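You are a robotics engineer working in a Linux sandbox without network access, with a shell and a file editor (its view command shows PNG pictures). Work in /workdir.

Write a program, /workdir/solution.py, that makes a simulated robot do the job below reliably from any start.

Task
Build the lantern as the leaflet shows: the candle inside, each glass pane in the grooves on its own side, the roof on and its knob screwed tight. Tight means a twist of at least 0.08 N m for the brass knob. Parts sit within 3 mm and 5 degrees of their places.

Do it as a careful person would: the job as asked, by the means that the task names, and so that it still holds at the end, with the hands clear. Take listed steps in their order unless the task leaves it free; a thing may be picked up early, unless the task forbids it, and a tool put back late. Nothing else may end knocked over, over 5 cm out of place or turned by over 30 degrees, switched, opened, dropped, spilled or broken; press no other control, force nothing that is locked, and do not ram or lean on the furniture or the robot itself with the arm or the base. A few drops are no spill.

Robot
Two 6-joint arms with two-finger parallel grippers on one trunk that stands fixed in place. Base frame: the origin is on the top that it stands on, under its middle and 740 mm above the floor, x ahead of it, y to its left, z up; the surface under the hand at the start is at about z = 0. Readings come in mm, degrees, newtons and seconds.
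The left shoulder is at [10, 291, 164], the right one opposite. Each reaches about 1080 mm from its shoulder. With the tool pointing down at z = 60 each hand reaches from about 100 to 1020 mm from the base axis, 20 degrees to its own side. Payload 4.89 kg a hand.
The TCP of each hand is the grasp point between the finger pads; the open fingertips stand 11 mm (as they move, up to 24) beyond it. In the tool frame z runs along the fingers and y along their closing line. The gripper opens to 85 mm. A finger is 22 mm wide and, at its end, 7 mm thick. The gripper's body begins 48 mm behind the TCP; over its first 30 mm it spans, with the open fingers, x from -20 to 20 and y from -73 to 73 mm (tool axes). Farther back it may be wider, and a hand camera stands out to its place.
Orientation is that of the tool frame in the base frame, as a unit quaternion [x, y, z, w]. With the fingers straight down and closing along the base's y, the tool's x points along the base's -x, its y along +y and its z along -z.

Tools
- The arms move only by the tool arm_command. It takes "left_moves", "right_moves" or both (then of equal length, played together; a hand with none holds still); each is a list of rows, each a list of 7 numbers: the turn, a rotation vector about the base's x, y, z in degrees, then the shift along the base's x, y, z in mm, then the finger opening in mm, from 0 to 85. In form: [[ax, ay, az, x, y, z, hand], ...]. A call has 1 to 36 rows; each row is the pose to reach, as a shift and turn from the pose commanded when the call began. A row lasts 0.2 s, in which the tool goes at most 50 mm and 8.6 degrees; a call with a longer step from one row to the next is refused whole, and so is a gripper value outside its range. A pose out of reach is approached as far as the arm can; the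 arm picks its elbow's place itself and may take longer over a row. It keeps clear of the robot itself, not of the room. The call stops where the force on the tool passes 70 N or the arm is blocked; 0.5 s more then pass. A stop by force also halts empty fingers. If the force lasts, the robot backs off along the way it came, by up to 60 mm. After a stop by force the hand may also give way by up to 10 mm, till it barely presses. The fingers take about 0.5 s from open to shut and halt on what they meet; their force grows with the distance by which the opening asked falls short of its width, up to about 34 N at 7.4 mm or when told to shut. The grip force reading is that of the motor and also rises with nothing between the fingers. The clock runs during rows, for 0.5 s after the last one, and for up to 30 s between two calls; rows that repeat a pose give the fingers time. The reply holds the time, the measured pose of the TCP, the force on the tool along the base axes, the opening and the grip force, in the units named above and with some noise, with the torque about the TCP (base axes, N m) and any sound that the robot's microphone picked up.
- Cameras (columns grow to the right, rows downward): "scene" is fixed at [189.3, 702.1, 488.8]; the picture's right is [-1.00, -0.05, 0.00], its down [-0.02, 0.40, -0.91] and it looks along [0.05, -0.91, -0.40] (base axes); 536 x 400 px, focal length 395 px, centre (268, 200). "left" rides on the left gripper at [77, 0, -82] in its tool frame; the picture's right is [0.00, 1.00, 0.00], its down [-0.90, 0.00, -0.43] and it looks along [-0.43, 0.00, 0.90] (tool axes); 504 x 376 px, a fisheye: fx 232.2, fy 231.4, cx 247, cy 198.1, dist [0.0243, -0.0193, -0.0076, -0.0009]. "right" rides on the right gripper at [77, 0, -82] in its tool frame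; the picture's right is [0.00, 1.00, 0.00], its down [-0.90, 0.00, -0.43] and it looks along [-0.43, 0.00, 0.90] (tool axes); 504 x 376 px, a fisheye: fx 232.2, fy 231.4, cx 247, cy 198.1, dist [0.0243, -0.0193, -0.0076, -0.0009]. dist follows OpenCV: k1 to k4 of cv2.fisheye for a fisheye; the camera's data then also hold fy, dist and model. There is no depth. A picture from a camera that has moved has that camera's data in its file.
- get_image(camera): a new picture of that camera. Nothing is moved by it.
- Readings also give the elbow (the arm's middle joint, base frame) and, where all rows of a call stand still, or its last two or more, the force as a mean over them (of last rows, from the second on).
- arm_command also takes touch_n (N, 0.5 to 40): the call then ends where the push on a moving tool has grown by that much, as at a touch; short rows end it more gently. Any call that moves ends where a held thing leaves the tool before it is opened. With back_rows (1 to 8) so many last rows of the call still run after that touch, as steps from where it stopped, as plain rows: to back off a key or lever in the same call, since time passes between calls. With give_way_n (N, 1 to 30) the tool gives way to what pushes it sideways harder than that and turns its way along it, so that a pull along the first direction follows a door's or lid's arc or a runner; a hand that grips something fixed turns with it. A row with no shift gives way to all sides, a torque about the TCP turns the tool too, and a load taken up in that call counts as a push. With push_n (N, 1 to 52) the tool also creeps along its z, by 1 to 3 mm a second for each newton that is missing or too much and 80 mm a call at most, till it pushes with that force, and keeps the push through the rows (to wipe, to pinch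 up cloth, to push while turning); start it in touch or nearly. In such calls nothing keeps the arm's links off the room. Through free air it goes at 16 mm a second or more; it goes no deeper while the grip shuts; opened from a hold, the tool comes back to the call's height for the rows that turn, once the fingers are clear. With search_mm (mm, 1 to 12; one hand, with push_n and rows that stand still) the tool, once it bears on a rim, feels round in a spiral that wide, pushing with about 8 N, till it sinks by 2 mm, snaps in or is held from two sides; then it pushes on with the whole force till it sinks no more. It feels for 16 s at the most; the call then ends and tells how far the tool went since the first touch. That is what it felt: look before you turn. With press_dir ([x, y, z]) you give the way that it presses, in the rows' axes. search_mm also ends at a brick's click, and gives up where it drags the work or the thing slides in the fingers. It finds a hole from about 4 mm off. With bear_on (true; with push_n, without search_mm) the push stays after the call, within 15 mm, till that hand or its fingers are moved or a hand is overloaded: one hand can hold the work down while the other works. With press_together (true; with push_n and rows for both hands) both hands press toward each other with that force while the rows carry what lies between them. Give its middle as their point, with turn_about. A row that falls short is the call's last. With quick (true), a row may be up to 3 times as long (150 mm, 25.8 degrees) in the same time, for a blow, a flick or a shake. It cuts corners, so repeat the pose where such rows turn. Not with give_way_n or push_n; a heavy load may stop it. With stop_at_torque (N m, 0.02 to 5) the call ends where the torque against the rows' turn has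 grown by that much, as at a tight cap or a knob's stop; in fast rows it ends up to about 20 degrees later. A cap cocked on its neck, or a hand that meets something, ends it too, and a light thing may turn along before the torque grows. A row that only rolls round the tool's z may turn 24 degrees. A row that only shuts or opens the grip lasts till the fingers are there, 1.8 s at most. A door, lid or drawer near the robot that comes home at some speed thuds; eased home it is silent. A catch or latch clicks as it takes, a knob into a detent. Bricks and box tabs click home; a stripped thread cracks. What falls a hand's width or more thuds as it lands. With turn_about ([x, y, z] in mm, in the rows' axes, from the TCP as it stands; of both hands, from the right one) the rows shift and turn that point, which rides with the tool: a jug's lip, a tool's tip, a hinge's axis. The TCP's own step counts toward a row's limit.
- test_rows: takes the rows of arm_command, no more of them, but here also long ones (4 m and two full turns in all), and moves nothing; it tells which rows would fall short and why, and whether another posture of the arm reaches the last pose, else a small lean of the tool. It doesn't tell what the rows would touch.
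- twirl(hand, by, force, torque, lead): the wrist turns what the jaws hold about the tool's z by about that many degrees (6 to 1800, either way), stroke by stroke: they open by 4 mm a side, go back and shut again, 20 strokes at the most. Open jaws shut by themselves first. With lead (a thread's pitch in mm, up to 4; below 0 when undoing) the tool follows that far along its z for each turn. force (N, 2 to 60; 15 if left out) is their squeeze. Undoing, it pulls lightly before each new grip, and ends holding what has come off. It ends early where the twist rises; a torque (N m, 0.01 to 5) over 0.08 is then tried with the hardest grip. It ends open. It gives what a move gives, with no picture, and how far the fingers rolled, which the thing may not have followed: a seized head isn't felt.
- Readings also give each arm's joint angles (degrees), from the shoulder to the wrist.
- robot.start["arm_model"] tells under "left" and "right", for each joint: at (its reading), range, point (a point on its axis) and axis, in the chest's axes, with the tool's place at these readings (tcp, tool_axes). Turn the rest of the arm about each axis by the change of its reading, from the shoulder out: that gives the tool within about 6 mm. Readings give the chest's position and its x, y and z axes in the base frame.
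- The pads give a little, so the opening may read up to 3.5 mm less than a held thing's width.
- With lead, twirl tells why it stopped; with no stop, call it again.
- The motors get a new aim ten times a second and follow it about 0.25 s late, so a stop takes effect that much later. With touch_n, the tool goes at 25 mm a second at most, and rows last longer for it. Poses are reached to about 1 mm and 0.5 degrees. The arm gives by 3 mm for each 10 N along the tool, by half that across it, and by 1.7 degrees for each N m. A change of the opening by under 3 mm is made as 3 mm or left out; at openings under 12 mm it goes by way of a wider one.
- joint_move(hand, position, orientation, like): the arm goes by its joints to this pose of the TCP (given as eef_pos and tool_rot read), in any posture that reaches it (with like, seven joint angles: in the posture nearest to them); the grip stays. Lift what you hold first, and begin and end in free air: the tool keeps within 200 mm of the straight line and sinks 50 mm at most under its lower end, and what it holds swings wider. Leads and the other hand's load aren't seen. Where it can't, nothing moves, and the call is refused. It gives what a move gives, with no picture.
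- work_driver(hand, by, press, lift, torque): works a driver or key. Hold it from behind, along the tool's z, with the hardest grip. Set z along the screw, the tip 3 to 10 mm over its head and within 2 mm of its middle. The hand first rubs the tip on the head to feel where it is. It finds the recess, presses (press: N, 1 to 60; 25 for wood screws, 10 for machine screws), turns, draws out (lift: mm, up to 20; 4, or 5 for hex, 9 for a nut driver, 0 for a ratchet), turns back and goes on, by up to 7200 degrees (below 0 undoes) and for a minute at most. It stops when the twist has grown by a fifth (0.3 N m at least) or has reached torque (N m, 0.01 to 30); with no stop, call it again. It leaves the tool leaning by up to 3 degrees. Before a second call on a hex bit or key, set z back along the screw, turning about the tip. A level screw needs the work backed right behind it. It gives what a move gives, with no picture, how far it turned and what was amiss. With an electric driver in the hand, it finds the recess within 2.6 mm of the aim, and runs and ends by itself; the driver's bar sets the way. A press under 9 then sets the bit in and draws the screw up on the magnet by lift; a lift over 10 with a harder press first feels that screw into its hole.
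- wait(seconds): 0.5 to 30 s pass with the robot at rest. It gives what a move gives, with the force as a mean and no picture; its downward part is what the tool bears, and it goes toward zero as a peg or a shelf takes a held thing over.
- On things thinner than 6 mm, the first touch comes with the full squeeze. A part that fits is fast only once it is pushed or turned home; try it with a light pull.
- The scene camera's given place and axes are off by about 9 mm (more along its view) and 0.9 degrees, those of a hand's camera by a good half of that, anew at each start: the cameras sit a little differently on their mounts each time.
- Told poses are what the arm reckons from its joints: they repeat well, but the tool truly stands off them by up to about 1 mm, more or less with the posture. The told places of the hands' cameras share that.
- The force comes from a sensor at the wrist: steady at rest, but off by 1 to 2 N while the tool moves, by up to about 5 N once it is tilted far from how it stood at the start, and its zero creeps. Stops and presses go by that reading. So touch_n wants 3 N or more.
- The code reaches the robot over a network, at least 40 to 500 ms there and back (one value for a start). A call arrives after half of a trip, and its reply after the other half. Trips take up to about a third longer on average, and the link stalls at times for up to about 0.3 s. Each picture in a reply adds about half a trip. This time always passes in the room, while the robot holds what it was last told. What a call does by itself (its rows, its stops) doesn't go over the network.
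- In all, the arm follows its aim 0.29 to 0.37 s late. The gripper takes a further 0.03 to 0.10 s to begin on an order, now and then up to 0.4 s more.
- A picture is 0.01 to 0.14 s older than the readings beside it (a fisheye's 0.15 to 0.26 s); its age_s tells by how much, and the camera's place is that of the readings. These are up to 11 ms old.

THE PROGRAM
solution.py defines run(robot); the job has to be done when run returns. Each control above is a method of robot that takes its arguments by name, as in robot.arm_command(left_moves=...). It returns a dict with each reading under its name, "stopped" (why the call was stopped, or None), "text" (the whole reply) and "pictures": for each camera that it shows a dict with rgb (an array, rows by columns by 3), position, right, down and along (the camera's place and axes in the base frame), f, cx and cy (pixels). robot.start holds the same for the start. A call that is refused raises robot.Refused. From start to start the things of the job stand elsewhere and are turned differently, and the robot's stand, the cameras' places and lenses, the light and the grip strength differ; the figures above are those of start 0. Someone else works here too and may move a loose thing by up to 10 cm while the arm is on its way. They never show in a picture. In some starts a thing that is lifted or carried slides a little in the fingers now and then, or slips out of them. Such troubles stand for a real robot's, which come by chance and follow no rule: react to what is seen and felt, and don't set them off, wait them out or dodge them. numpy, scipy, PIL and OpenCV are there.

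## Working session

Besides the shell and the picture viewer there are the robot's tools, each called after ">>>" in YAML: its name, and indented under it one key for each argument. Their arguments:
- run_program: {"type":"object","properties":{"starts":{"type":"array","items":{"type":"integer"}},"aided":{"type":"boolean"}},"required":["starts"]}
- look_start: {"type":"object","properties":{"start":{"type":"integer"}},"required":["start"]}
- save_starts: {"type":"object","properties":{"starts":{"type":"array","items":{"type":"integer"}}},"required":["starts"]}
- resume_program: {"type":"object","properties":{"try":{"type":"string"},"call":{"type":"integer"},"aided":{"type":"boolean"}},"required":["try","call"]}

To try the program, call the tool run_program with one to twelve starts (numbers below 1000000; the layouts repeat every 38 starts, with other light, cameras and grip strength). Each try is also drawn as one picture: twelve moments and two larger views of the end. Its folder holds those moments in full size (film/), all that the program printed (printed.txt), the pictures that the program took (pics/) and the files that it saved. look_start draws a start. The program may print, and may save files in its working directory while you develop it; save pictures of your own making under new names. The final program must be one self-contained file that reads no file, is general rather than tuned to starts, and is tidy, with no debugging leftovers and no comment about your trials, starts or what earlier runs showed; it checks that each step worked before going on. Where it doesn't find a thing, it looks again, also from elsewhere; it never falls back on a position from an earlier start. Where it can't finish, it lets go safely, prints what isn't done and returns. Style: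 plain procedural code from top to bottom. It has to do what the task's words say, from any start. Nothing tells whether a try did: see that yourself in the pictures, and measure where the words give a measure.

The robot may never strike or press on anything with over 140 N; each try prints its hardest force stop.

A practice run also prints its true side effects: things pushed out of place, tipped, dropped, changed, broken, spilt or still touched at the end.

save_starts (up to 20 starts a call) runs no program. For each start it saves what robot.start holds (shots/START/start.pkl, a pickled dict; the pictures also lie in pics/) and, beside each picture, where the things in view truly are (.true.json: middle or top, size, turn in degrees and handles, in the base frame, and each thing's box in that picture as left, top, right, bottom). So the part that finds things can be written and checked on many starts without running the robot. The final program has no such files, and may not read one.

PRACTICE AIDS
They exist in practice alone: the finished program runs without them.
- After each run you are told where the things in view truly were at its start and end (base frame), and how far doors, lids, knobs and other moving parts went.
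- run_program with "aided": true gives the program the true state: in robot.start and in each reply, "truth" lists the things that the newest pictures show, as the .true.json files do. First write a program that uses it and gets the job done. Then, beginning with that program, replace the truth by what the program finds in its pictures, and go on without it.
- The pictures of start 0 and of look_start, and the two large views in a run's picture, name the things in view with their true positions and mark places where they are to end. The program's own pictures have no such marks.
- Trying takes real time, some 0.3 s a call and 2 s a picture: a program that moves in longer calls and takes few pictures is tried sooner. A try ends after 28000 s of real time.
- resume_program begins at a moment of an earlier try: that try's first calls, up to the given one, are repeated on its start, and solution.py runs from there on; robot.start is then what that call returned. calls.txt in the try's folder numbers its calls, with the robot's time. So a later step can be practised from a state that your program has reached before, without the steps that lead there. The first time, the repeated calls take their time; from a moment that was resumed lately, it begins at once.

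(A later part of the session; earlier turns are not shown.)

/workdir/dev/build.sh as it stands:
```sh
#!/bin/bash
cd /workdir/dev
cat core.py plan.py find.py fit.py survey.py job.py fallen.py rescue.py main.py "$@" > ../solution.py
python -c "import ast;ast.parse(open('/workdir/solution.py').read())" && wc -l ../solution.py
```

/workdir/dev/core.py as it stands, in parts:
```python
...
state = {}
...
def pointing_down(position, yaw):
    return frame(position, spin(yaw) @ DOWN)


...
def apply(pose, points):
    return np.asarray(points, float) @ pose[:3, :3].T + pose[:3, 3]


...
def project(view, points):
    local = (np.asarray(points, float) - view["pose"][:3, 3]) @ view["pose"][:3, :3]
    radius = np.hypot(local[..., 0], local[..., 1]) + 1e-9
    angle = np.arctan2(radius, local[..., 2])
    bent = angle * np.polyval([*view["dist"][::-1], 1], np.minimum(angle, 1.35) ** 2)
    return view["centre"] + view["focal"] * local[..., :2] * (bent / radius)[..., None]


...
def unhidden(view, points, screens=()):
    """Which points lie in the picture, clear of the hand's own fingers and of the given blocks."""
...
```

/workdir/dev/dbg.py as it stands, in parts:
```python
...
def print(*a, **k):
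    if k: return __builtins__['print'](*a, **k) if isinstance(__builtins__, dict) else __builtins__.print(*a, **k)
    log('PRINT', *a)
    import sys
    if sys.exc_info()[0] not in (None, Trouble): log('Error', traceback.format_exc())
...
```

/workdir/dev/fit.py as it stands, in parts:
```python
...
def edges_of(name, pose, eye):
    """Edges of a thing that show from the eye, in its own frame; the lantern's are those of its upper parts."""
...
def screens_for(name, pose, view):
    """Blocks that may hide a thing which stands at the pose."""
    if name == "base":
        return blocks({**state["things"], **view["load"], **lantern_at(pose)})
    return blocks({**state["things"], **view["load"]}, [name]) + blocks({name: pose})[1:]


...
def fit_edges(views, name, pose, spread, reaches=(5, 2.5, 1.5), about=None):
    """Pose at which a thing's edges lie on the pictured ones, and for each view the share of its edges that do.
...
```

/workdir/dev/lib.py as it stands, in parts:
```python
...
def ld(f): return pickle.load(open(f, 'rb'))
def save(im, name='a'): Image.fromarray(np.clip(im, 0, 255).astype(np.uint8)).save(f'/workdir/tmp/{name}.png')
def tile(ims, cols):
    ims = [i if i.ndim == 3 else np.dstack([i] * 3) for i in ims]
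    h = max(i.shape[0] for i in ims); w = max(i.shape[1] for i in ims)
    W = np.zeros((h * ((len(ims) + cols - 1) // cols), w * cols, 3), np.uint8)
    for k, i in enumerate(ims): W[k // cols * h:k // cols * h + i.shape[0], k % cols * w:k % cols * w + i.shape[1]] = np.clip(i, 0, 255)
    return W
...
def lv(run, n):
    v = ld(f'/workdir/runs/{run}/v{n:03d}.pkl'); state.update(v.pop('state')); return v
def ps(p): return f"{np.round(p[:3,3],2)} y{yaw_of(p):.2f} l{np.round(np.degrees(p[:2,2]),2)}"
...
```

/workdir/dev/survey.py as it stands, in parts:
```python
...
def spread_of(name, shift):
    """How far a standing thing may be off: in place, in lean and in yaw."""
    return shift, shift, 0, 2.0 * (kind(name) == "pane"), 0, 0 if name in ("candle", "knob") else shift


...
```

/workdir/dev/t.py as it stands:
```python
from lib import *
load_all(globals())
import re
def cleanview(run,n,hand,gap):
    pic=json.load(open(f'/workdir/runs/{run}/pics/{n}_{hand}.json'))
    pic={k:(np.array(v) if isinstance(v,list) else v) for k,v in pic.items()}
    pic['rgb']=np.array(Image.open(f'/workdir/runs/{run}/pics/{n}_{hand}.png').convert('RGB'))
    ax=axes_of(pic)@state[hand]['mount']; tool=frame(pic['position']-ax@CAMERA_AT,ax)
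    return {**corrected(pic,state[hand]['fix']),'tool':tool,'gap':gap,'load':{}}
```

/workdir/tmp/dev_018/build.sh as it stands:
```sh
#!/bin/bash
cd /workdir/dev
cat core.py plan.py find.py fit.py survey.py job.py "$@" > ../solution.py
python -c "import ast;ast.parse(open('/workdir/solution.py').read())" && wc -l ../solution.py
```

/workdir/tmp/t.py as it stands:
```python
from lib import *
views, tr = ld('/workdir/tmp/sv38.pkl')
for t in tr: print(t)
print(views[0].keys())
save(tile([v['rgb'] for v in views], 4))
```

```bash
cd /workdir/dev; export PYTHONPATH=.:$PYTHONPATH; cat > t9.py <<'E'
exec(open('t.py').read())
state.update(ld('/workdir/runs/067_start306/state392.pkl'))
print(list(state['built']), ps(state['things']['base']))
ims=[]
for n,h in (('462','right'),('468','left'),('472','left'),('478','left'),('484','left'),('489','left')):
    v=cleanview('066_start306',n,h,28)
    ims.append(v['rgb'])
    if n in ('484',):
        roof=v['tool']@np.linalg.inv(pointing_down([0,0,56],0)); v['load']={'roof':roof}
        p=fit_edges([v],'base',state['things']['base'],spread_of('base',4)); print(ps(p[0]),p[1])
save(tile(ims,3))
E
python t9.py; grep -n "roof" ../runs/067_start306/log.txt | cut -c1-200 | tail -12;  grep -n "fit base" ../runs/067_start306/log.txt | cut -c1-200 | tail -5
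```

```text
['candle', 'post 1', 'post 2', 'post 3', 'post 4', 'red pane', 'yellow pane', 'green pane'] [368.   -22.34   0.  ] y4.56 l[0. 0.]
[368.13 -21.81   0.  ] y4.40 l[0. 0.] [0.35]
252:[452]   fit roof v[76] s0.4 q[0.92] d[ 0.01 -0.47  4.69] r[-0.36 -0.02 -0.28] [513.62  50.4  160.66] y93.97 l[-0.53  0.27] | err [ 0.3  0.6 -1.3] yaw -0.0 tilt 0
253:[452]   fit roof v[76] s0.4 q[0.92] d[ 0.07 -8.27 -0.52] r[-9.88 -0.11 -0.3 ] [513.57  50.39 160.72] y93.97 l[-0.45  0.27] | err [ 0.3  0.5 -1.3] yaw -0.0 tilt 0
254:[452]   fit roof v[76] s0.4 q[0.92] d[ 0.01  7.4  -0.63] r[ 9.05  0.07 -0.27] [513.65  50.42 160.75] y93.97 l[-0.72  0.27] | err [ 0.3  0.6 -1.2] yaw -0.0 tilt 0
255:[452]   fit roof v[76] s0.4 q[0.9] d[-0.08 -0.04 -0.26] r[-0.01  0.02 -0.23] [513.22  50.25 161.7 ] y94.02 l[-0.18  0.33] | err [ 0.1  0.4 -0.3] yaw 0.0 tilt 0
257:[456]   fit roof v[77] s0.4 q[0.88] d[ 0.12 -0.16 -0.88] r[-0.07 -0.05  0.2 ] [367.15 -21.03 152.73] y92.82 l[-0.22  0.27] | err [ 0.   1.1 -1.3] yaw -0.2 tilt 0
258:[456]   fit roof v[77] s0.4 q[0.88] d[ 0.09 -0.2   5.08] r[-0.08 -0.05  0.2 ] [367.18 -21.03 152.69] y92.82 l[-0.23  0.27] | err [ 0.   1.1 -1.3] yaw -0.2 tilt 0
259:[456]   fit roof v[77] s0.4 q[0.89] d[ 0.19 -7.93 -0.21] r[-9.52 -0.11  0.16] [367.11 -21.04 152.72] y92.79 l[-0.07  0.3 ] | err [ 0.1  1.1 -1.3] yaw -0.2 tilt 0
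260:[456]   fit roof v[77] s0.4 q[0.87] d[ 0.04  7.6  -0.24] r[9.37 0.02 0.22] [367.21 -21.04 152.75] y92.82 l[-0.38  0.25] | err [-0.   1.1 -1.3] yaw -0.2 tilt 0
261:[456]   fit roof v[77] s0.4 q[0.91] d[ 0.1   0.08 -0.22] r[-0.   -0.01  0.19] [366.91 -21.06 153.38] y92.81 l[-0.16  0.31] | err [-0.2  1.1 -0.6] yaw -0.2 tilt 0
262:[461]   peck roof off [-0.3  0. ] -> above -0.4 l t756.5 p[366.7, -20.7, 181.7] F[0.6, 0.3, -1.8] T[-0.11, 0.03, 0.03] gap 28.0
263:[466]   fit roof v[78] s2 q[0.88] d[-2.06  0.09 -0.  ] r[0.   0.   1.29] [367.02 -22.49 125.  ] y93.92 l[0. 0.] | err [-1.   0.5 -0. ] yaw -0.1 tilt 0
264:[466]   shows roof True False
282:[485]   fit base v[82] s4 q[0.8] d[-0.07 -1.96  0.  ] r[0.   0.   1.11] [367.04 -22.4    0.  ] y3.74 l[0. 0.] | err [-1.  -0.4 -0. ] yaw -1.3 tilt 0
288:[489]   fit base v[83] s1.0 q[0.9] d[ 0.29 -0.07  0.  ] r[0.   0.   0.13] [367.33 -22.45   0.  ] y3.86 l[0. 0.] | err [-0.7 -0.4 -0. ] yaw -1.1 tilt 0
292:[506]   fit base v[85] s4 q[0.88] d[-0.49 -0.28  0.  ] r[0.   0.   0.29] [366.87 -22.76   0.  ] y4.16 l[0. 0.] | err [-1.1 -0.8 -0. ] yaw -0.8 tilt 0
296:[515]   fit base v[86] s4 q[0.83] d[0.48 0.86 0.  ] r[0.   0.   0.36] [367.28 -21.87   0.  ] y4.52 l[0. 0.] | err [-0.7  0.1 -0. ] yaw -0.5 tilt 0
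300:[524]   fit base v[87] s4 q[0.79] d[-0.37  0.15  0.  ] r[0.   0.   0.01] [366.9  -21.75   0.  ] y4.53 l[0. 0.] | err [-1.1  0.2 -0. ] yaw -0.5 tilt 0
```

View /workdir/tmp/a.png

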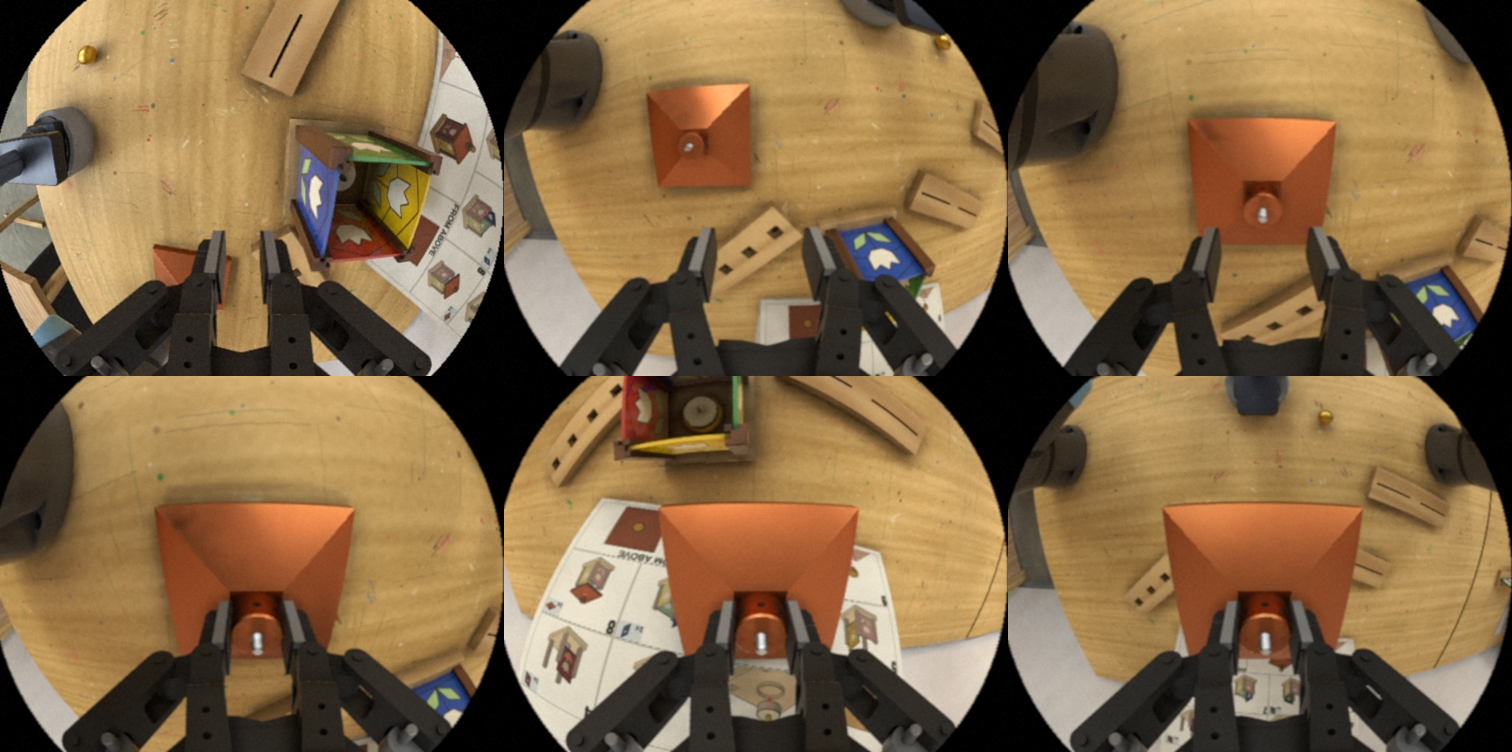

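```bash
cd /workdir/runs; for d in 06[0-7]_start*; do [ -f $d/log.txt ] && awk '/TAKE roof/{f=1} f&&/fit base/&&/ s4 /{print FILENAME, $0; exit}' $d/log.txt; done | sed -E 's/ +/ /g; s/d\[.*\| //' | cut -c1-120 | sort -t'q' -k2 | head -70
```

```text
060_start210/log.txt [433] fit base v[76] s4 q[0.29] err [-0.7 0.2 -0. ] yaw -0.1 tilt 0
067_start306/log.txt [452] fit base v[76] s4 q[0.36] err [-1. 1.6 -0. ] yaw -2.4 tilt 0
060_start211/log.txt [476] fit base v[86] s4 q[0.44] err [-0.7 -0.4 -0. ] yaw -0.2 tilt 0
067_start310/log.txt [454] fit base v[78] s4 q[0.48] err [ 0. -0.5 0. ] yaw -0.2 tilt 0
065_start234/log.txt [449] fit base v[76] s4 q[0.49] err [-0.4 -0. -0. ] yaw -0.1 tilt 0
061_start213/log.txt [546] fit base v[97] s4 q[0.52] err [-0.3 0.7 0. ] yaw 0.2 tilt 0
065_start236/log.txt [530] fit base v[94] s4 q[0.52] err [-0.4 0.9 0. ] yaw -0.6 tilt 0
062_start226/log.txt [654] fit base v[118] s4 q[0.53] err [-0. -0.2 -0. ] yaw -0.2 tilt 0
062_start230/log.txt [754] fit base v[137] s4 q[0.53] err [-0.4 0.6 0. ] yaw 0.4 tilt 0
060_start207/log.txt [422] fit base v[76] s4 q[0.54] err [ 0.2 -0.1 -0. ] yaw 0.3 tilt 0
061_start222/log.txt [442] fit base v[76] s4 q[0.54] err [ 1. 0.8 -0. ] yaw 0.1 tilt 0
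060_start213/log.txt [795] fit base v[121] s4 q[0.54] err [-0.1 1.5 -0. ] yaw 0.4 tilt 0
061_start224/log.txt [482] fit base v[76] s4 q[0.55] err [ 0.1 0.8 -0. ] yaw -0.1 tilt 0
065_start239/log.txt [483] fit base v[86] s4 q[0.55] err [ 0.8 0.5 -0. ] yaw -0.0 tilt 0
061_start223/log.txt [488] fit base v[86] s4 q[0.56] err [0.1 0.4 0. ] yaw -0.2 tilt 0
062_start229/log.txt [773] fit base v[144] s4 q[0.56] err [0.5 0.2 0. ] yaw 0.5 tilt 0
062_start232/log.txt [896] fit base v[166] s4 q[0.57] err [ 0.7 -0.1 -0. ] yaw -0.2 tilt 0
067_start311/log.txt [449] fit base v[76] s4 q[0.58] err [ 0. 0.8 -0. ] yaw -0.4 tilt 0
061_start216/log.txt [539] fit base v[96] s4 q[0.59] err [ 0. 0.1 -0. ] yaw -1.1 tilt 0
062_start228/log.txt [1041] fit base v[196] s4 q[0.59] err [ 0.1 0.5 -0. ] yaw -0.2 tilt 0
061_start219/log.txt [449] fit base v[78] s4 q[0.59] err [ 0.6 -0.7 -0. ] yaw -0.6 tilt 0
065_start235/log.txt [436] fit base v[76] s4 q[0.59] err [-0.5 0.1 -0. ] yaw -0.4 tilt 0
065_start244/log.txt [480] fit base v[86] s4 q[0.59] err [0.5 0.3 0. ] yaw -0.1 tilt 0
065_start245/log.txt [450] fit base v[78] s4 q[0.5] err [ 0.2 0. -0. ] yaw -0.7 tilt 0
065_start237/log.txt [541] fit base v[97] s4 q[0.61] err [ 0.6 -0.2 -0. ] yaw 0.5 tilt 0
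061_start217/log.txt [456] fit base v[78] s4 q[0.61] err [ 0.6 0.2 -0. ] yaw -0.3 tilt 0
060_start208/log.txt [500] fit base v[90] s4 q[0.61] err [-0.5 0.7 0. ] yaw 0.5 tilt 0
061_start221/log.txt [440] fit base v[76] s4 q[0.61] err [-1.2 1.1 0. ] yaw 0.2 tilt 0
060_start203/log.txt [536] fit base v[96] s4 q[0.61] err [0.2 1.4 0. ] yaw -0.2 tilt 0
060_start204/log.txt [451] fit base v[76] s4 q[0.62] err [ 1.1 1. -0. ] yaw -0.1 tilt 0
062_start231/log.txt [984] fit base v[186] s4 q[0.62] err [-0.3 1.1 -0. ] yaw -0.4 tilt 0
062_start233/log.txt [700] fit base v[126] s4 q[0.62] err [-0.4 0.9 0. ] yaw 0.3 tilt 0
061_start214/log.txt [444] fit base v[76] s4 q[0.63] err [-0. -0.4 -0. ] yaw -0.5 tilt 0
060_start206/log.txt [441] fit base v[76] s4 q[0.63] err [-0.3 -0.6 -0. ] yaw 0.0 tilt 0
060_start202/log.txt [438] fit base v[78] s4 q[0.65] err [-0.3 0.4 -0. ] yaw -0.1 tilt 0
065_start242/log.txt [458] fit base v[76] s4 q[0.66] err [ 0.5 0.2 -0. ] yaw -0.1 tilt 0
060_start205/log.txt [431] fit base v[76] s4 q[0.66] err [-0.1 0.3 0. ] yaw 0.0 tilt 0
065_start240/log.txt [444] fit base v[76] s4 q[0.66] err [-0.3 0.5 -0. ] yaw -0.3 tilt 0
060_start209/log.txt [446] fit base v[78] s4 q[0.67] err [-0.1 -0.2 -0. ] yaw 0.2 tilt 0
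065_start238/log.txt [443] fit base v[76] s4 q[0.68] err [ 0.5 0.2 -0. ] yaw 0.3 tilt 0
061_start225/log.txt [452] fit base v[76] s4 q[0.6] err [0.3 0.5 0. ] yaw 0.1 tilt 0
061_start218/log.txt [479] fit base v[84] s4 q[0.6] err [0.4 0.8 0. ] yaw 0.4 tilt 0
060_start212/log.txt [442] fit base v[76] s4 q[0.6] err [0.5 1.1 0. ] yaw -0.1 tilt 0
065_start241/log.txt [463] fit base v[78] s4 q[0.6] err [0.7 0.8 0. ] yaw 0.2 tilt 0
061_start215/log.txt [446] fit base v[78] s4 q[0.71] err [-0.6 -0.2 0. ] yaw 0.1 tilt 0
062_start227/log.txt [706] fit base v[131] s4 q[1.] err [-0.1 0.3 0. ] yaw 0.1 tilt 0
```

```bash
cd /workdir/runs; awk '/TAKE roof/{f=1} f&&/fit base|PRINT|peck|TAKE/' 060_start210/log.txt | sed -E 's/ +/ /g' | cut -c1-170 | head -20; cd ../dev; export PYTHONPATH=.:$PYTHONPATH; cat > t9.py <<'E'
exec(open('t.py').read())
ims=[]
for run,n in (('067_start306',76),('067_start310',78),('065_start234',76),('065_start236',94),('065_start238',76),('065_start242',76)):
    v=lv(run,n); b=state['things']['base']
    e=edges_of('base',b,v['pose'][:3,3]); P=apply(b,e[:,0]); P=P[unhidden(v,P,screens_for('base',b,v))]
    im=v['rgb'].copy()
    for p in project(v,P[::3]): cv2.circle(im,tuple(np.round(p).astype(int)),0,(0,255,0),-1)
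    ims.append(cv2.resize(im[:190,80:420],None,fx=1.5,fy=1.5,interpolation=cv2.INTER_CUBIC)); print(v['tool'][:3,3])
save(tile(ims,3))
E
python t9.py
```

```text
[410] TAKE roof cpu 75
[433] fit base v[76] s4 q[0.29] d[-0.34 1.02 0. ] r[0. 0. 0.17] [387.3 38.24 0. ] y80.90 l[0. 0.] | err [-0.7 0.2 -0. ] yaw -0.1 tilt 0
[433] PRINT At the roof: the base is not where it was.
[454] fit base v[81] s4 q[0.49] d[1.68 0.48 0. ] r[0. 0. 0.78] [387.14 38.55 0. ] y81.70 l[0. 0.] | err [-0.9 0.6 -0. ] yaw 0.7 tilt 0
[462] peck roof off [-0.6 -0.1] -> above -2.2 l t825.1 p[387.7, 38.3, 180.7] F[1.3, 0.6, -1.1] T[-0.08, 0.17, 0.03] gap 27.9
[467] TAKE knob cpu 85
[488] fit base v[87] s4 q[0.89] d[ 0.24 -1.02 0. ] r[ 0. 0. -0.15] [388.18 38.65 0. ] y81.55 l[0. 0.] | err [ 0.2 0.6 -0. ] yaw 0.6 tilt 0
[492] fit base v[88] s1.0 q[0.99] d[-0.11 0.05 0. ] r[ 0. 0. -0.13] [388.11 38.54 0. ] y81.42 l[0. 0.] | err [ 0.1 0.5 -0. ] yaw 0.4 tilt 0
[496] peck knob off [0.4 0.2] -> above -0.3 r t879.1 p[388.2, 38.4, 209.6] F[-0.1, 0.0, 1.6] T[-0.04, 0.02, 0.0] gap 25.6
[505] fit base v[90] s4 q[0.85] d[ 0.25 -0.05 0. ] r[0. 0. 0.14] [388.2 38.78 0. ] y81.57 l[0. 0.] | err [ 0.2 0.8 -0. ] yaw 0.6 tilt 0
[519] fit base v[91] s4 q[0.83] d[ 0.33 -0.07 0. ] r[ 0. 0. -0.99] [388.32 39.09 0. ] y80.58 l[0. 0.] | err [ 0.3 1.1 -0. ] yaw -0.4 tilt 0
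[533] fit base v[92] s4 q[0.85] d[ 0.1 -0.24 0. ] r[ 0. 0. -0.49] [388.57 39.15 0. ] y80.08 l[0. 0.] | err [ 0.6 1.1 -0. ] yaw -0.9 tilt 0
[545] PRINT The lantern is built and its knob is tight.
[512.4  50.  218.6]
[401.1  70.7 218.6]
[400.9  70.9 218.4]
[405.9  18.5 218.3]
[407.3 -25.1 218.5]
[345.6 -35.9 219.1]
```

View /workdir/tmp/a.png

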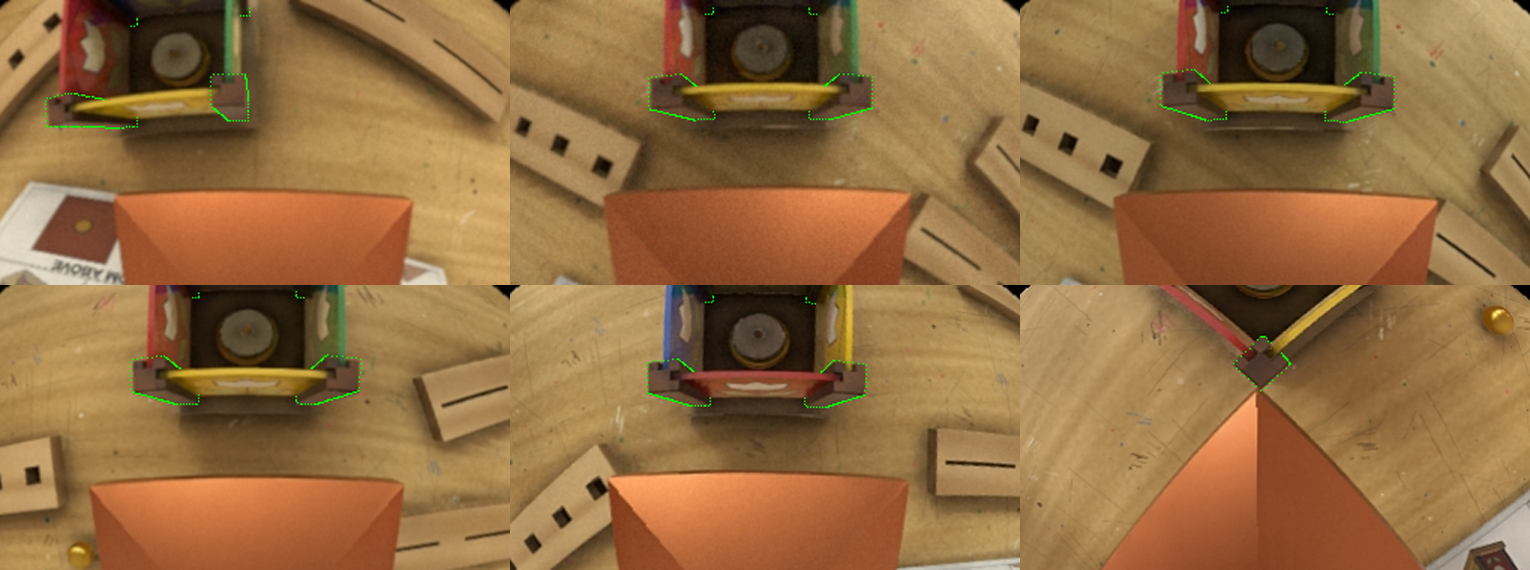

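```bash
cd /workdir/dev; ./build.sh; cd ..; awk 'length>125{print FILENAME": "FNR}' solution.py; python - <<'E'
import ast,re
src=open('/workdir/solution.py').read(); t=ast.parse(src)
names=[]
for n in t.body:
    if isinstance(n,(ast.FunctionDef,ast.ClassDef)): names.append(n.name)
    elif isinstance(n,ast.Assign):
        for x in ast.walk(n.targets[0]):
            if isinstance(x,ast.Name): names.append(x.id)
    elif isinstance(n,(ast.Import,ast.ImportFrom)): names+= [a.asname or a.name for a in n.names]
used=[x.id for x in ast.walk(t) if isinstance(x,ast.Name) and isinstance(x.ctx,ast.Load)]
print('unused',[n for n in names if n not in used]); print('dups',{n for n in names if names.count(n)>1})
print([l for l in src.splitlines() if re.search(r'open\(|pickle|truth|start \d|debug|TODO',l)])
E
python -m pyflakes solution.py 2>&1 | head; cp solution.py tmp/clean_069.py
```

```text
1911 ../solution.py
unused ['run']
dups set()
[]
python3.13: No module named pyflakes
```

>>> run_program:
  starts: [312,313,314,315,316,317,318,319,320,321,322,323]

```text
start 312: the program ran to its end; ended at 1025 s after 543 calls; force stops 0; side effects: none; picture: runs/069_start312/film.png
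truly, at the start (base frame, mm): lantern base middle [257.0, 10.0, 15.0], turned 3.0 degrees; grooved post middle [365.0, -177.0, 71.0], turned 93.0 degrees; grooved post middle [368.0, -225.0, 71.0], turned -177.0 degrees; grooved post middle [371.0, -273.0, 71.0], turned 93.0 degrees; grooved post middle [374.0, -321.0, 71.0], turned -177.0 degrees; battery candle middle [281.0, -101.0, 17.0], turned 22.0 degrees; glass pane middle [268.0, 212.0, 60.0], turned -62.0 degrees; glass pane middle [397.0, 267.0, 60.0], turned -77.0 degrees; glass pane middle [215.0, 312.0, 60.0], turned -62.0 degrees; glass pane middle [426.0, 156.0, 60.0], turned -77.0 degrees; copper roof middle [198.0, -242.0, 32.0], turned 17.0 degrees; brass knob middle [444.0, -138.0, 13.0], turned -143.0 degrees; pane holder middle [411.0, 212.0, 10.0], turned -77.0 degrees; post holder middle [369.0, -249.0, 11.0], turned -87.0 degrees; lantern leaflet middle [644.0, 44.0, 133.0], turned -84.0 degrees; pane holder middle [240.0, 261.0, 10.0], turned -62.0 degrees
truly, at the end (base frame, mm): lantern base middle [255.0, 11.0, 15.0], turned -8.0 degrees; grooved post middle [205.0, -28.0, 69.0], turned -7.0 degrees; grooved post middle [217.0, 61.0, 69.0], turned -97.0 degrees; glass pane middle [250.0, -34.0, 76.0], turned 173.0 degrees; glass pane middle [211.0, 17.0, 76.0], turned -97.0 degrees; copper roof middle [255.0, 11.0, 157.0], turned -7.0 degrees; brass knob middle [255.0, 11.0, 191.0], turned -146.0 degrees
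The lantern is built and its knob is tight.

start 313: the program ran to its end; ended at 950 s after 518 calls; force stops 0; side effects: none; picture: runs/069_start313/film.png
truly, at the start (base frame, mm): lantern base middle [358.0, 46.0, 15.0], turned 107.0 degrees; grooved post middle [414.0, -137.0, 71.0], turned 72.0 degrees; grooved post middle [399.0, -182.0, 71.0], turned 162.0 degrees; grooved post middle [385.0, -228.0, 71.0], turned 72.0 degrees; grooved post middle [370.0, -274.0, 71.0], turned 162.0 degrees; battery candle middle [164.0, 77.0, 17.0], turned 48.0 degrees; glass pane middle [186.0, 179.0, 60.0], turned -101.0 degrees; glass pane middle [334.0, 316.0, 60.0], turned -97.0 degrees; glass pane middle [208.0, 290.0, 60.0], turned -101.0 degrees; glass pane middle [323.0, 203.0, 60.0], turned -97.0 degrees; copper roof middle [95.0, -164.0, 32.0], turned -151.0 degrees; brass knob middle [239.0, 20.0, 13.0], turned 85.0 degrees; post holder middle [392.0, -205.0, 11.0], turned -108.0 degrees; lantern leaflet middle [609.0, 56.0, 133.0], turned -82.0 degrees; pane holder middle [329.0, 260.0, 10.0], turned -97.0 degrees
truly, at the end (base frame, mm): lantern base middle [359.0, 45.0, 15.0], turned 107.0 degrees; grooved post middle [302.0, 75.0, 69.0], turned -72.0 degrees; grooved post middle [388.0, 101.0, 69.0], turned -163.0 degrees; grooved post middle [329.0, -11.0, 69.0], turned 18.0 degrees; grooved post middle [415.0, 16.0, 69.0], turned 107.0 degrees; battery candle middle [358.0, 45.0, 39.0], turned 125.0 degrees; glass pane middle [373.0, 2.0, 76.0], turned 18.0 degrees; glass pane middle [402.0, 59.0, 76.0], turned 108.0 degrees; glass pane middle [345.0, 88.0, 76.0], turned -163.0 degrees; glass pane middle [316.0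, 32.0, 76.0], turned 108.0 degrees; copper roof middle [359.0, 45.0, 157.0], turned -72.0 degrees; brass knob middle [359.0, 45.0, 191.0], turned 108.0 degrees
The lantern is built and its knob is tight.

start 314: the program ran to its end; ended at 993 s after 541 calls; force stops 0; side effects: none; picture: runs/069_start314/film.png
truly, at the start (base frame, mm): lantern base middle [262.0, 1.0, 15.0], turned -101.0 degrees; grooved post middle [350.0, -159.0, 71.0], turned 110.0 degrees; grooved post middle [367.0, -204.0, 71.0], turned -160.0 degrees; grooved post middle [383.0, -249.0, 71.0], turned 110.0 degrees; grooved post middle [400.0, -294.0, 71.0], turned -160.0 degrees; battery candle middle [380.0, 26.0, 17.0], turned 0.0 degrees; glass pane middle [188.0, 261.0, 60.0], turned -110.0 degrees; glass pane middle [386.0, 303.0, 60.0], turned -95.0 degrees; glass pane middle [227.0, 368.0, 60.0], turned -110.0 degrees; glass pane middle [378.0, 189.0, 60.0], turned -95.0 degrees; copper roof middle [232.0, -245.0, 32.0], turned 93.0 degrees; brass knob middle [403.0, -45.0, 13.0], turned 6.0 degrees; lantern leaflet middle [578.0, 129.0, 133.0], turned -94.0 degrees; post holder middle [375.0, -227.0, 11.0], turned -70.0 degrees; pane holder middle [382.0, 246.0, 10.0], turned -95.0 degrees
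truly, at the end (base frame, mm): lantern base middle [262.0, 1.0, 15.0], turned -106.0 degrees; grooved post middle [293.0, -54.0, 69.0], turned 75.0 degrees; grooved post middle [231.0, 57.0, 69.0], turned -105.0 degrees; grooved post middle [318.0, 33.0, 69.0], turned 164.0 degrees; grooved post middle [207.0, -30.0, 69.0], turned -16.0 degrees; battery candle middle [262.0, 1.0, 39.0], turned 14.0 degrees; glass pane middle [306.0, -11.0, 76.0], turned 74.0 degrees; glass pane middle [275.0, 45.0, 76.0], turned 164.0 degrees; glass pane middle [219.0, 14.0, 76.0], turned -106.0 degrees; glass pane middle [250.0, -42.0, 76.0], turned 164.0 degrees; copper roof middle [262.0, 2.0, 157.0], turned 75.0 degrees; brass knob middle [262.0, 2.0, 191.0], turned 81.0 degrees
The lantern is built and its knob is tight.

start 315: the program ran to its end; ended at 1259 s after 587 calls; force stops 0; side effects: none; picture: runs/069_start315/film.png
truly, at the start (base frame, mm): lantern base middle [170.0, 163.0, 15.0], turned 142.0 degrees; grooved post middle [326.0, -62.0, 71.0], turned 93.0 degrees; grooved post middle [329.0, -110.0, 71.0], turned -177.0 degrees; grooved post middle [332.0, -158.0, 71.0], turned 93.0 degrees; grooved post middle [334.0, -206.0, 71.0], turned -177.0 degrees; battery candle middle [398.0, -294.0, 17.0], turned -16.0 degrees; glass pane middle [277.0, 319.0, 60.0], turned -88.0 degrees; glass pane middle [404.0, 251.0, 60.0], turned -109.0 degrees; glass pane middle [273.0, 433.0, 60.0], turned -88.0 degrees; glass pane middle [369.0, 143.0, 60.0], turned -109.0 degrees; copper roof middle [139.0, -122.0, 32.0], turned 133.0 degrees; brass knob middle [378.0, 32.0, 13.0], turned -63.0 degrees; lantern leaflet middle [600.0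, 126.0, 133.0], turned -98.0 degrees; post holder middle [330.0, -134.0, 11.0], turned -87.0 degrees; pane holder middle [387.0, 197.0, 10.0], turned -109.0 degrees; pane holder middle [274.0, 376.0, 10.0], turned -88.0 degrees
truly, at the end (base frame, mm): lantern base middle [171.0, 163.0, 15.0], turned 135.0 degrees; grooved post middle [171.0, 227.0, 69.0], turned -135.0 degrees; grooved post middle [107.0, 163.0, 69.0], turned -45.0 degrees; grooved post middle [171.0, 100.0, 69.0], turned 46.0 degrees; grooved post middle [235.0, 163.0, 69.0], turned 135.0 degrees; battery candle middle [171.0, 164.0, 39.0], turned -30.0 degrees; glass pane middle [203.0, 131.0, 76.0], turned -135.0 degrees; glass pane middle [203.0, 195.0, 76.0], turned 135.0 degrees; glass pane middle [139.0, 195.0, 76.0], turned 45.0 degrees; glass pane middle [139.0, 131.0, 76.0], turned 135.0 degrees; copper roof middle [171.0, 163.0, 157.0], turned 136.0 degrees; brass knob middle [171.0, 163.0, 191.0], turned -76.0 degrees
At the green pane: no free way for the left arm.
The lantern is built and its knob is tight.

start 316: the program ran to its end; ended at 1882 s after 1072 calls; force stops 1, the hardest at 75 N; side effects: none; picture: runs/069_start316/film.png
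truly, at the start (base frame, mm): lantern base middle [187.0, -64.0, 15.0], turned -82.0 degrees; grooved post middle [438.0, -78.0, 71.0], turned 76.0 degrees; grooved post middle [427.0, -124.0, 71.0], turned 166.0 degrees; grooved post middle [416.0, -171.0, 71.0], turned 76.0 degrees; grooved post middle [404.0, -218.0, 71.0], turned 166.0 degrees; battery candle middle [114.0, -190.0, 17.0], turned -109.0 degrees; glass pane middle [234.0, 167.0, 60.0], turned -65.0 degrees; glass pane middle [389.0, 178.0, 60.0], turned -73.0 degrees; glass pane middle [185.0, 270.0, 60.0], turned -65.0 degrees; glass pane middle [425.0, 70.0, 60.0], turned -73.0 degrees; copper roof middle [272.0, -326.0, 32.0], turned 102.0 degrees; brass knob middle [85.0, -128.0, 13.0], turned -151.0 degrees; lantern leaflet middle [637.0, 47.0, 133.0], turned -101.0 degrees; pane holder middle [407.0, 124.0, 10.0], turned -73.0 degrees; post holder middle [421.0, -148.0, 11.0], turned -104.0 degrees; pane holder middle [208.0, 218.0, 10.0], turned -65.0 degrees
truly, at the end (base frame, mm): lantern base middle [218.0, -65.0, 15.0], turned -82.0 degrees; grooved post middle [167.0, -27.0, 69.0], turned -82.0 degrees; grooved post middle [257.0, -14.0, 69.0], turned -172.0 degrees; grooved post middle [180.0, -116.0, 69.0], turned 8.0 degrees; grooved post middle [270.0, -103.0, 69.0], turned 98.0 degrees; battery candle middle [217.0, -66.0, 39.0], turned -104.0 degrees; glass pane middle [225.0, -110.0, 76.0], turned -173.0 degrees; glass pane middle [264.0, -59.0, 76.0], turned -82.0 degrees; glass pane middle [212.0, -20.0, 76.0], turned -172.0 degrees; glass pane middle [173.0, -71.0, 76.0], turned -82.0 degrees; copper roof middle [65.0, -214.0, 25.0], turned 88.0 degrees; brass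 knob middle [85.0, -91.0, 15.0], turned 1.0 degrees; lantern leaflet middle [637.0, 47.0, 133.0], turned -101.0 degrees; post holder middle [422.0, -148.0, 11.0], turned -103.0 degrees; pane holder middle [406.0, 124.0, 10.0], turned -73.0 degrees
At the knob: the right arm stopped: stopped in row 5 (right hand): the held thing left the tool; the commanded pose is now the measured one.
At the knob: the knob is not where it was.
At the knob: the knob is not where it was.
At the knob: the knob is not between the fingers.
At the knob: the left arm stopped: it fell short.
At the knob: the right arm stopped: stopped in row 8 (right hand): the force on the tool changed by as much as was asked; the commanded pose now lies on the row's line, as far along as the tool got.
At the knob: the left arm stopped: it fell short.
At the knob: the base is not to be seen.
At the knob: no arm can get at the knob.
At the knob: the right arm stopped: stopped in row 16 (right hand): the force on the tool passed its limit at 75 N (the readings are from after the stop); the commanded pose is now the measured one.
At the knob: no arm can get at the knob.
At the knob: the base is not to be seen.
Not done: these parts are not in the lantern: knob
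Not done: the knob is not screwed tight.

start 317: the program ran to its end; ended at 1286 s after 580 calls; force stops 0; side effects: none; picture: runs/069_start317/film.png
truly, at the start (base frame, mm): lantern base middle [314.0, 53.0, 15.0], turned 130.0 degrees; grooved post middle [382.0, -115.0, 71.0], turned 84.0 degrees; grooved post middle [377.0, -163.0, 71.0], turned 174.0 degrees; grooved post middle [373.0, -211.0, 71.0], turned 84.0 degrees; grooved post middle [368.0, -259.0, 71.0], turned 174.0 degrees; battery candle middle [534.0, -289.0, 17.0], turned -136.0 degrees; glass pane middle [108.0, 170.0, 60.0], turned -105.0 degrees; glass pane middle [409.0, 351.0, 60.0], turned -91.0 degrees; glass pane middle [137.0, 280.0, 60.0], turned -105.0 degrees; glass pane middle [409.0, 237.0, 60.0], turned -91.0 degrees; copper roof middle [248.0, -214.0, 32.0], turned 84.0 degrees; brass knob middle [107.0, 27.0, 13.0], turned -156.0 degrees; pane holder middle [409.0, 294.0, 10.0], turned -91.0 degrees; lantern leaflet middle [608.0, 54.0, 133.0], turned -92.0 degrees; post holder middle [375.0, -187.0, 11.0], turned -96.0 degrees; pane holder middle [121.0, 225.0, 10.0], turned -105.0 degrees
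truly, at the end (base frame, mm): lantern base middle [315.0, 55.0, 15.0], turned 130.0 degrees; grooved post middle [309.0, -8.0, 69.0], turned 40.0 degrees; grooved post middle [251.0, 61.0, 69.0], turned -50.0 degrees; glass pane middle [280.0, 26.0, 76.0], turned 130.0 degrees; copper roof middle [315.0, 55.0, 157.0], turned 130.0 degrees; brass knob middle [315.0, 55.0, 191.0], turned 64.0 degrees
The lantern is built and its knob is tight.

start 318: the program ran to its end; ended at 1086 s after 587 calls; force stops 0; side effects: none; picture: runs/069_start318/film.png
truly, at the start (base frame, mm): lantern base middle [235.0, 67.0, 15.0], turned -88.0 degrees; grooved post middle [465.0, -53.0, 71.0], turned 73.0 degrees; grooved post middle [450.0, -99.0, 71.0], turned 163.0 degrees; grooved post middle [436.0, -145.0, 71.0], turned 73.0 degrees; grooved post middle [422.0, -191.0, 71.0], turned 163.0 degrees; battery candle middle [196.0, 196.0, 17.0], turned -14.0 degrees; glass pane middle [227.0, 305.0, 60.0], turned -74.0 degrees; glass pane middle [335.0, 410.0, 60.0], turned -96.0 degrees; glass pane middle [195.0, 415.0, 60.0], turned -74.0 degrees; glass pane middle [326.0, 296.0, 60.0], turned -96.0 degrees; copper roof middle [92.0, -238.0, 32.0], turned -28.0 degrees; brass knob middle [364.0, 196.0, 13.0], turned -121.0 degrees; lantern leaflet middle [640.0, 48.0, 133.0], turned -86.0 degrees; post holder middle [443.0, -122.0, 11.0], turned -107.0 degrees; pane holder middle [331.0, 353.0, 10.0], turned -96.0 degrees
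truly, at the end (base frame, mm): lantern base middle [234.0, 67.0, 15.0], turned -88.0 degrees; grooved post middle [191.0, 21.0, 69.0], turned 2.0 degrees; grooved post middle [278.0, 114.0, 69.0], turned -178.0 degrees; grooved post middle [188.0, 111.0, 69.0], turned -88.0 degrees; grooved post middle [281.0, 24.0, 69.0], turned 92.0 degrees; battery candle middle [234.0, 68.0, 39.0], turned -11.0 degrees; glass pane middle [236.0, 22.0, 76.0], turned -178.0 degrees; glass pane middle [280.0, 69.0, 76.0], turned 92.0 degrees; glass pane middle [189.0, 66.0, 76.0], turned 92.0 degrees; copper roof middle [234.0, 67.0, 157.0], turned 3.0 degrees; brass knob middle [234.0, 67.0, 191.0], turned -50.0 degrees
At the red pane: the left arm stopped: it fell short.
The lantern is built and its knob is tight.

start 319: the program ran to its end; ended at 1302 s after 576 calls; force stops 0; side effects: none; picture: runs/069_start319/film.png
truly, at the start (base frame, mm): lantern base middle [319.0, -15.0, 15.0], turned 76.0 degrees; grooved post middle [406.0, -174.0, 71.0], turned 76.0 degrees; grooved post middle [394.0, -220.0, 71.0], turned 166.0 degrees; grooved post middle [382.0, -267.0, 71.0], turned 76.0 degrees; grooved post middle [370.0, -313.0, 71.0], turned 166.0 degrees; battery candle middle [112.0, -173.0, 17.0], turned 66.0 degrees; glass pane middle [240.0, 175.0, 60.0], turned -105.0 degrees; glass pane middle [436.0, 250.0, 60.0], turned -84.0 degrees; glass pane middle [269.0, 286.0, 60.0], turned -105.0 degrees; glass pane middle [452.0, 137.0, 60.0], turned -84.0 degrees; copper roof middle [227.0, -345.0, 32.0], turned 20.0 degrees; brass knob middle [458.0, -412.0, 13.0], turned -136.0 degrees; lantern leaflet middle [622.0, -95.0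, 133.0], turned -96.0 degrees; post holder middle [388.0, -243.0, 11.0], turned -104.0 degrees; pane holder middle [444.0, 194.0, 10.0], turned -84.0 degrees; pane holder middle [253.0, 231.0, 10.0], turned -105.0 degrees
truly, at the end (base frame, mm): lantern base middle [319.0, -15.0, 15.0], turned 68.0 degrees; grooved post middle [294.0, 44.0, 69.0], turned -112.0 degrees; grooved post middle [260.0, -40.0, 69.0], turned -22.0 degrees; grooved post middle [377.0, 10.0, 69.0], turned 158.0 degrees; glass pane middle [335.0, 27.0, 76.0], turned 158.0 degrees; glass pane middle [277.0, 2.0, 76.0], turned -112.0 degrees; glass pane middle [302.0, -57.0, 76.0], turned 158.0 degrees; copper roof middle [319.0, -15.0, 157.0], turned 69.0 degrees; brass knob middle [319.0, -15.0, 191.0], turned -114.0 degrees
At the knob: the knob is not where it was.
The lantern is built and its knob is tight.

start 320: the program ran to its end; ended at 1011 s after 524 calls; force stops 0; side effects: none; picture: runs/069_start320/film.png
truly, at the start (base frame, mm): lantern base middle [220.0, -55.0, 15.0], turned -129.0 degrees; grooved post middle [388.0, -199.0, 71.0], turned 86.0 degrees; grooved post middle [384.0, -247.0, 71.0], turned 176.0 degrees; grooved post middle [380.0, -295.0, 71.0], turned 86.0 degrees; grooved post middle [376.0, -343.0, 71.0], turned 176.0 degrees; battery candle middle [349.0, -33.0, 17.0], turned -59.0 degrees; glass pane middle [180.0, 149.0, 60.0], turned -88.0 degrees; glass pane middle [427.0, 180.0, 60.0], turned -83.0 degrees; glass pane middle [177.0, 263.0, 60.0], turned -88.0 degrees; glass pane middle [445.0, 67.0, 60.0], turned -83.0 degrees; copper roof middle [253.0, -256.0, 32.0], turned 169.0 degrees; brass knob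 middle [342.0, 37.0, 13.0], turned 18.0 degrees; lantern leaflet middle [623.0, -39.0, 133.0], turned -90.0 degrees; pane holder middle [436.0, 123.0, 10.0], turned -83.0 degrees; post holder middle [382.0, -271.0, 11.0], turned -94.0 degrees
truly, at the end (base frame, mm): lantern base middle [220.0, -54.0, 15.0], turned -130.0 degrees; grooved post middle [284.0, -48.0, 69.0], turned 140.0 degrees; grooved post middle [214.0, 9.0, 69.0], turned -130.0 degrees; grooved post middle [226.0, -118.0, 69.0], turned 51.0 degrees; grooved post middle [157.0, -60.0, 69.0], turned -39.0 degrees; battery candle middle [221.0, -54.0, 39.0], turned -70.0 degrees; glass pane middle [255.0, -83.0, 76.0], turned -129.0 degrees; glass pane middle [249.0, -19.0, 76.0], turned 141.0 degrees; glass pane middle [185.0, -26.0, 76.0], turned 51.0 degrees; glass pane middle [191.0, -89.0, 76.0], turned 141.0 degrees; copper roof middle [220.0, -54.0, 157.0], turned 141.0 degrees; brass knob middle [220.0, -54.0, 191.0], turned 16.0 degrees
The lantern is built and its knob is tight.

start 321: the program ran to its end; ended at 999 s after 537 calls; force stops 0; side effects: none; picture: runs/069_start321/film.png
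truly, at the start (base frame, mm): lantern base middle [306.0, 20.0, 15.0], turned -149.0 degrees; grooved post middle [430.0, -113.0, 71.0], turned 71.0 degrees; grooved post middle [414.0, -158.0, 71.0], turned 161.0 degrees; grooved post middle [399.0, -204.0, 71.0], turned 71.0 degrees; grooved post middle [383.0, -249.0, 71.0], turned 161.0 degrees; battery candle middle [188.0, 155.0, 17.0], turned -29.0 degrees; glass pane middle [264.0, 256.0, 60.0], turned -62.0 degrees; glass pane middle [381.0, 370.0, 60.0], turned -92.0 degrees; glass pane middle [211.0, 357.0, 60.0], turned -62.0 degrees; glass pane middle [380.0, 256.0, 60.0], turned -92.0 degrees; copper roof middle [252.0, -266.0, 32.0], turned 11.0 degrees; brass knob middle [430.0, 120.0, 13.0], turned -28.0 degrees; lantern leaflet middle [609.0, 11.0, 133.0], turned -97.0 degrees; pane holder middle [380.0, 313.0, 10.0], turned -92.0 degrees; post holder middle [407.0, -181.0, 11.0], turned -109.0 degrees; pane holder middle [236.0, 306.0, 10.0], turned -62.0 degrees
truly, at the end (base frame, mm): lantern base middle [305.0, 20.0, 15.0], turned -155.0 degrees; grooved post middle [284.0, -40.0, 69.0], turned 25.0 degrees; grooved post middle [365.0, -1.0, 69.0], turned 116.0 degrees; grooved post middle [327.0, 80.0, 69.0], turned -155.0 degrees; grooved post middle [245.0, 42.0, 69.0], turned -64.0 degrees; battery candle middle [304.0, 20.0, 39.0], turned -64.0 degrees; glass pane middle [324.0, -21.0, 76.0], turned 25.0 degrees; glass pane middle [346.0, 40.0, 76.0], turned 115.0 degrees; glass pane middle [286.0, 61.0, 76.0], turned -155.0 degrees; glass pane middle [264.0, 1.0, 76.0], turned 115.0 degrees; copper roof middle [305.0, 20.0, 157.0], turned 116.0 degrees; brass knob middle [305.0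, 20.0, 191.0], turned -60.0 degrees
The lantern is built and its knob is tight.

start 322: the program ran to its end; ended at 1243 s after 579 calls; force stops 0; side effects: none; picture: runs/069_start322/film.png
truly, at the start (base frame, mm): lantern base middle [262.0, -36.0, 15.0], turned 145.0 degrees; grooved post middle [370.0, -222.0, 71.0], turned 103.0 degrees; grooved post middle [381.0, -268.0, 71.0], turned -167.0 degrees; grooved post middle [392.0, -315.0, 71.0], turned 103.0 degrees; grooved post middle [403.0, -362.0, 71.0], turned -167.0 degrees; battery candle middle [451.0, -88.0, 17.0], turned -128.0 degrees; glass pane middle [251.0, 169.0, 60.0], turned -89.0 degrees; glass pane middle [449.0, 257.0, 60.0], turned -89.0 degrees; glass pane middle [249.0, 283.0, 60.0], turned -89.0 degrees; glass pane middle [454.0, 143.0, 60.0], turned -89.0 degrees; copper roof middle [110.0, -247.0, 32.0], turned 121.0 degrees; brass knob middle [552.0, -338.0, 13.0], turned 81.0 degrees; lantern leaflet middle [639.0, 35.0, 133.0], turned -92.0 degrees; pane holder middle [451.0, 200.0, 10.0], turned -89.0 degrees; post holder middle [387.0, -292.0, 11.0], turned -77.0 degrees
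truly, at the end (base frame, mm): lantern base middle [261.0, -35.0, 15.0], turned 144.0 degrees; glass pane middle [235.0, -72.0, 76.0], turned 144.0 degrees; copper roof middle [261.0, -35.0, 157.0], turned 144.0 degrees; brass knob middle [261.0, -35.0, 191.0], turned 153.0 degrees
At the knob: the knob is not where it was.
The lantern is built and its knob is tight.

start 323: the program ran to its end; ended at 1233 s after 534 calls; force stops 0; side effects: none; picture: runs/069_start323/film.png
truly, at the start (base frame, mm): lantern base middle [107.0, 167.0, 15.0], turned -1.0 degrees; grooved post middle [324.0, -86.0, 71.0], turned 93.0 degrees; grooved post middle [326.0, -134.0, 71.0], turned -177.0 degrees; grooved post middle [328.0, -182.0, 71.0], turned 93.0 degrees; grooved post middle [331.0, -229.0, 71.0], turned -177.0 degrees; battery candle middle [252.0, 33.0, 17.0], turned 168.0 degrees; glass pane middle [229.0, 267.0, 60.0], turned -89.0 degrees; glass pane middle [348.0, 316.0, 60.0], turned -95.0 degrees; glass pane middle [228.0, 381.0, 60.0], turned -89.0 degrees; glass pane middle [341.0, 202.0, 60.0], turned -95.0 degrees; copper roof middle [88.0, -167.0, 32.0], turned -143.0 degrees; brass knob middle [211.0, 91.0, 13.0], turned 77.0 degrees; lantern leaflet middle [536.0, 75.0, 133.0], turned -82.0 degrees; post holder middle [327.0, -158.0, 11.0], turned -87.0 degrees; picture slat middle [365.0, 885.0, 54.0], turned -90.0 degrees; pane holder middle [344.0, 259.0, 10.0], turned -95.0 degrees
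truly, at the end (base frame, mm): lantern base middle [107.0, 167.0, 15.0], turned -1.0 degrees; grooved post middle [153.0, 211.0, 69.0], turned 179.0 degrees; grooved post middle [61.0, 122.0, 69.0], turned -1.0 degrees; grooved post middle [151.0, 121.0, 69.0], turned 90.0 degrees; grooved post middle [63.0, 213.0, 69.0], turned -91.0 degrees; battery candle middle [107.0, 167.0, 39.0], turned 168.0 degrees; glass pane middle [106.0, 122.0, 76.0], turned -1.0 degrees; glass pane middle [152.0, 166.0, 76.0], turned -91.0 degrees; glass pane middle [107.0, 212.0, 76.0], turned -1.0 degrees; glass pane middle [62.0, 168.0, 76.0], turned 89.0 degrees; copper roof middle [107.0, 167.0, 157.0], turned 90.0 degrees; brass knob middle [107.0, 167.0, 191.0], turned 79.0 degrees
The lantern is built and its knob is tight.
```

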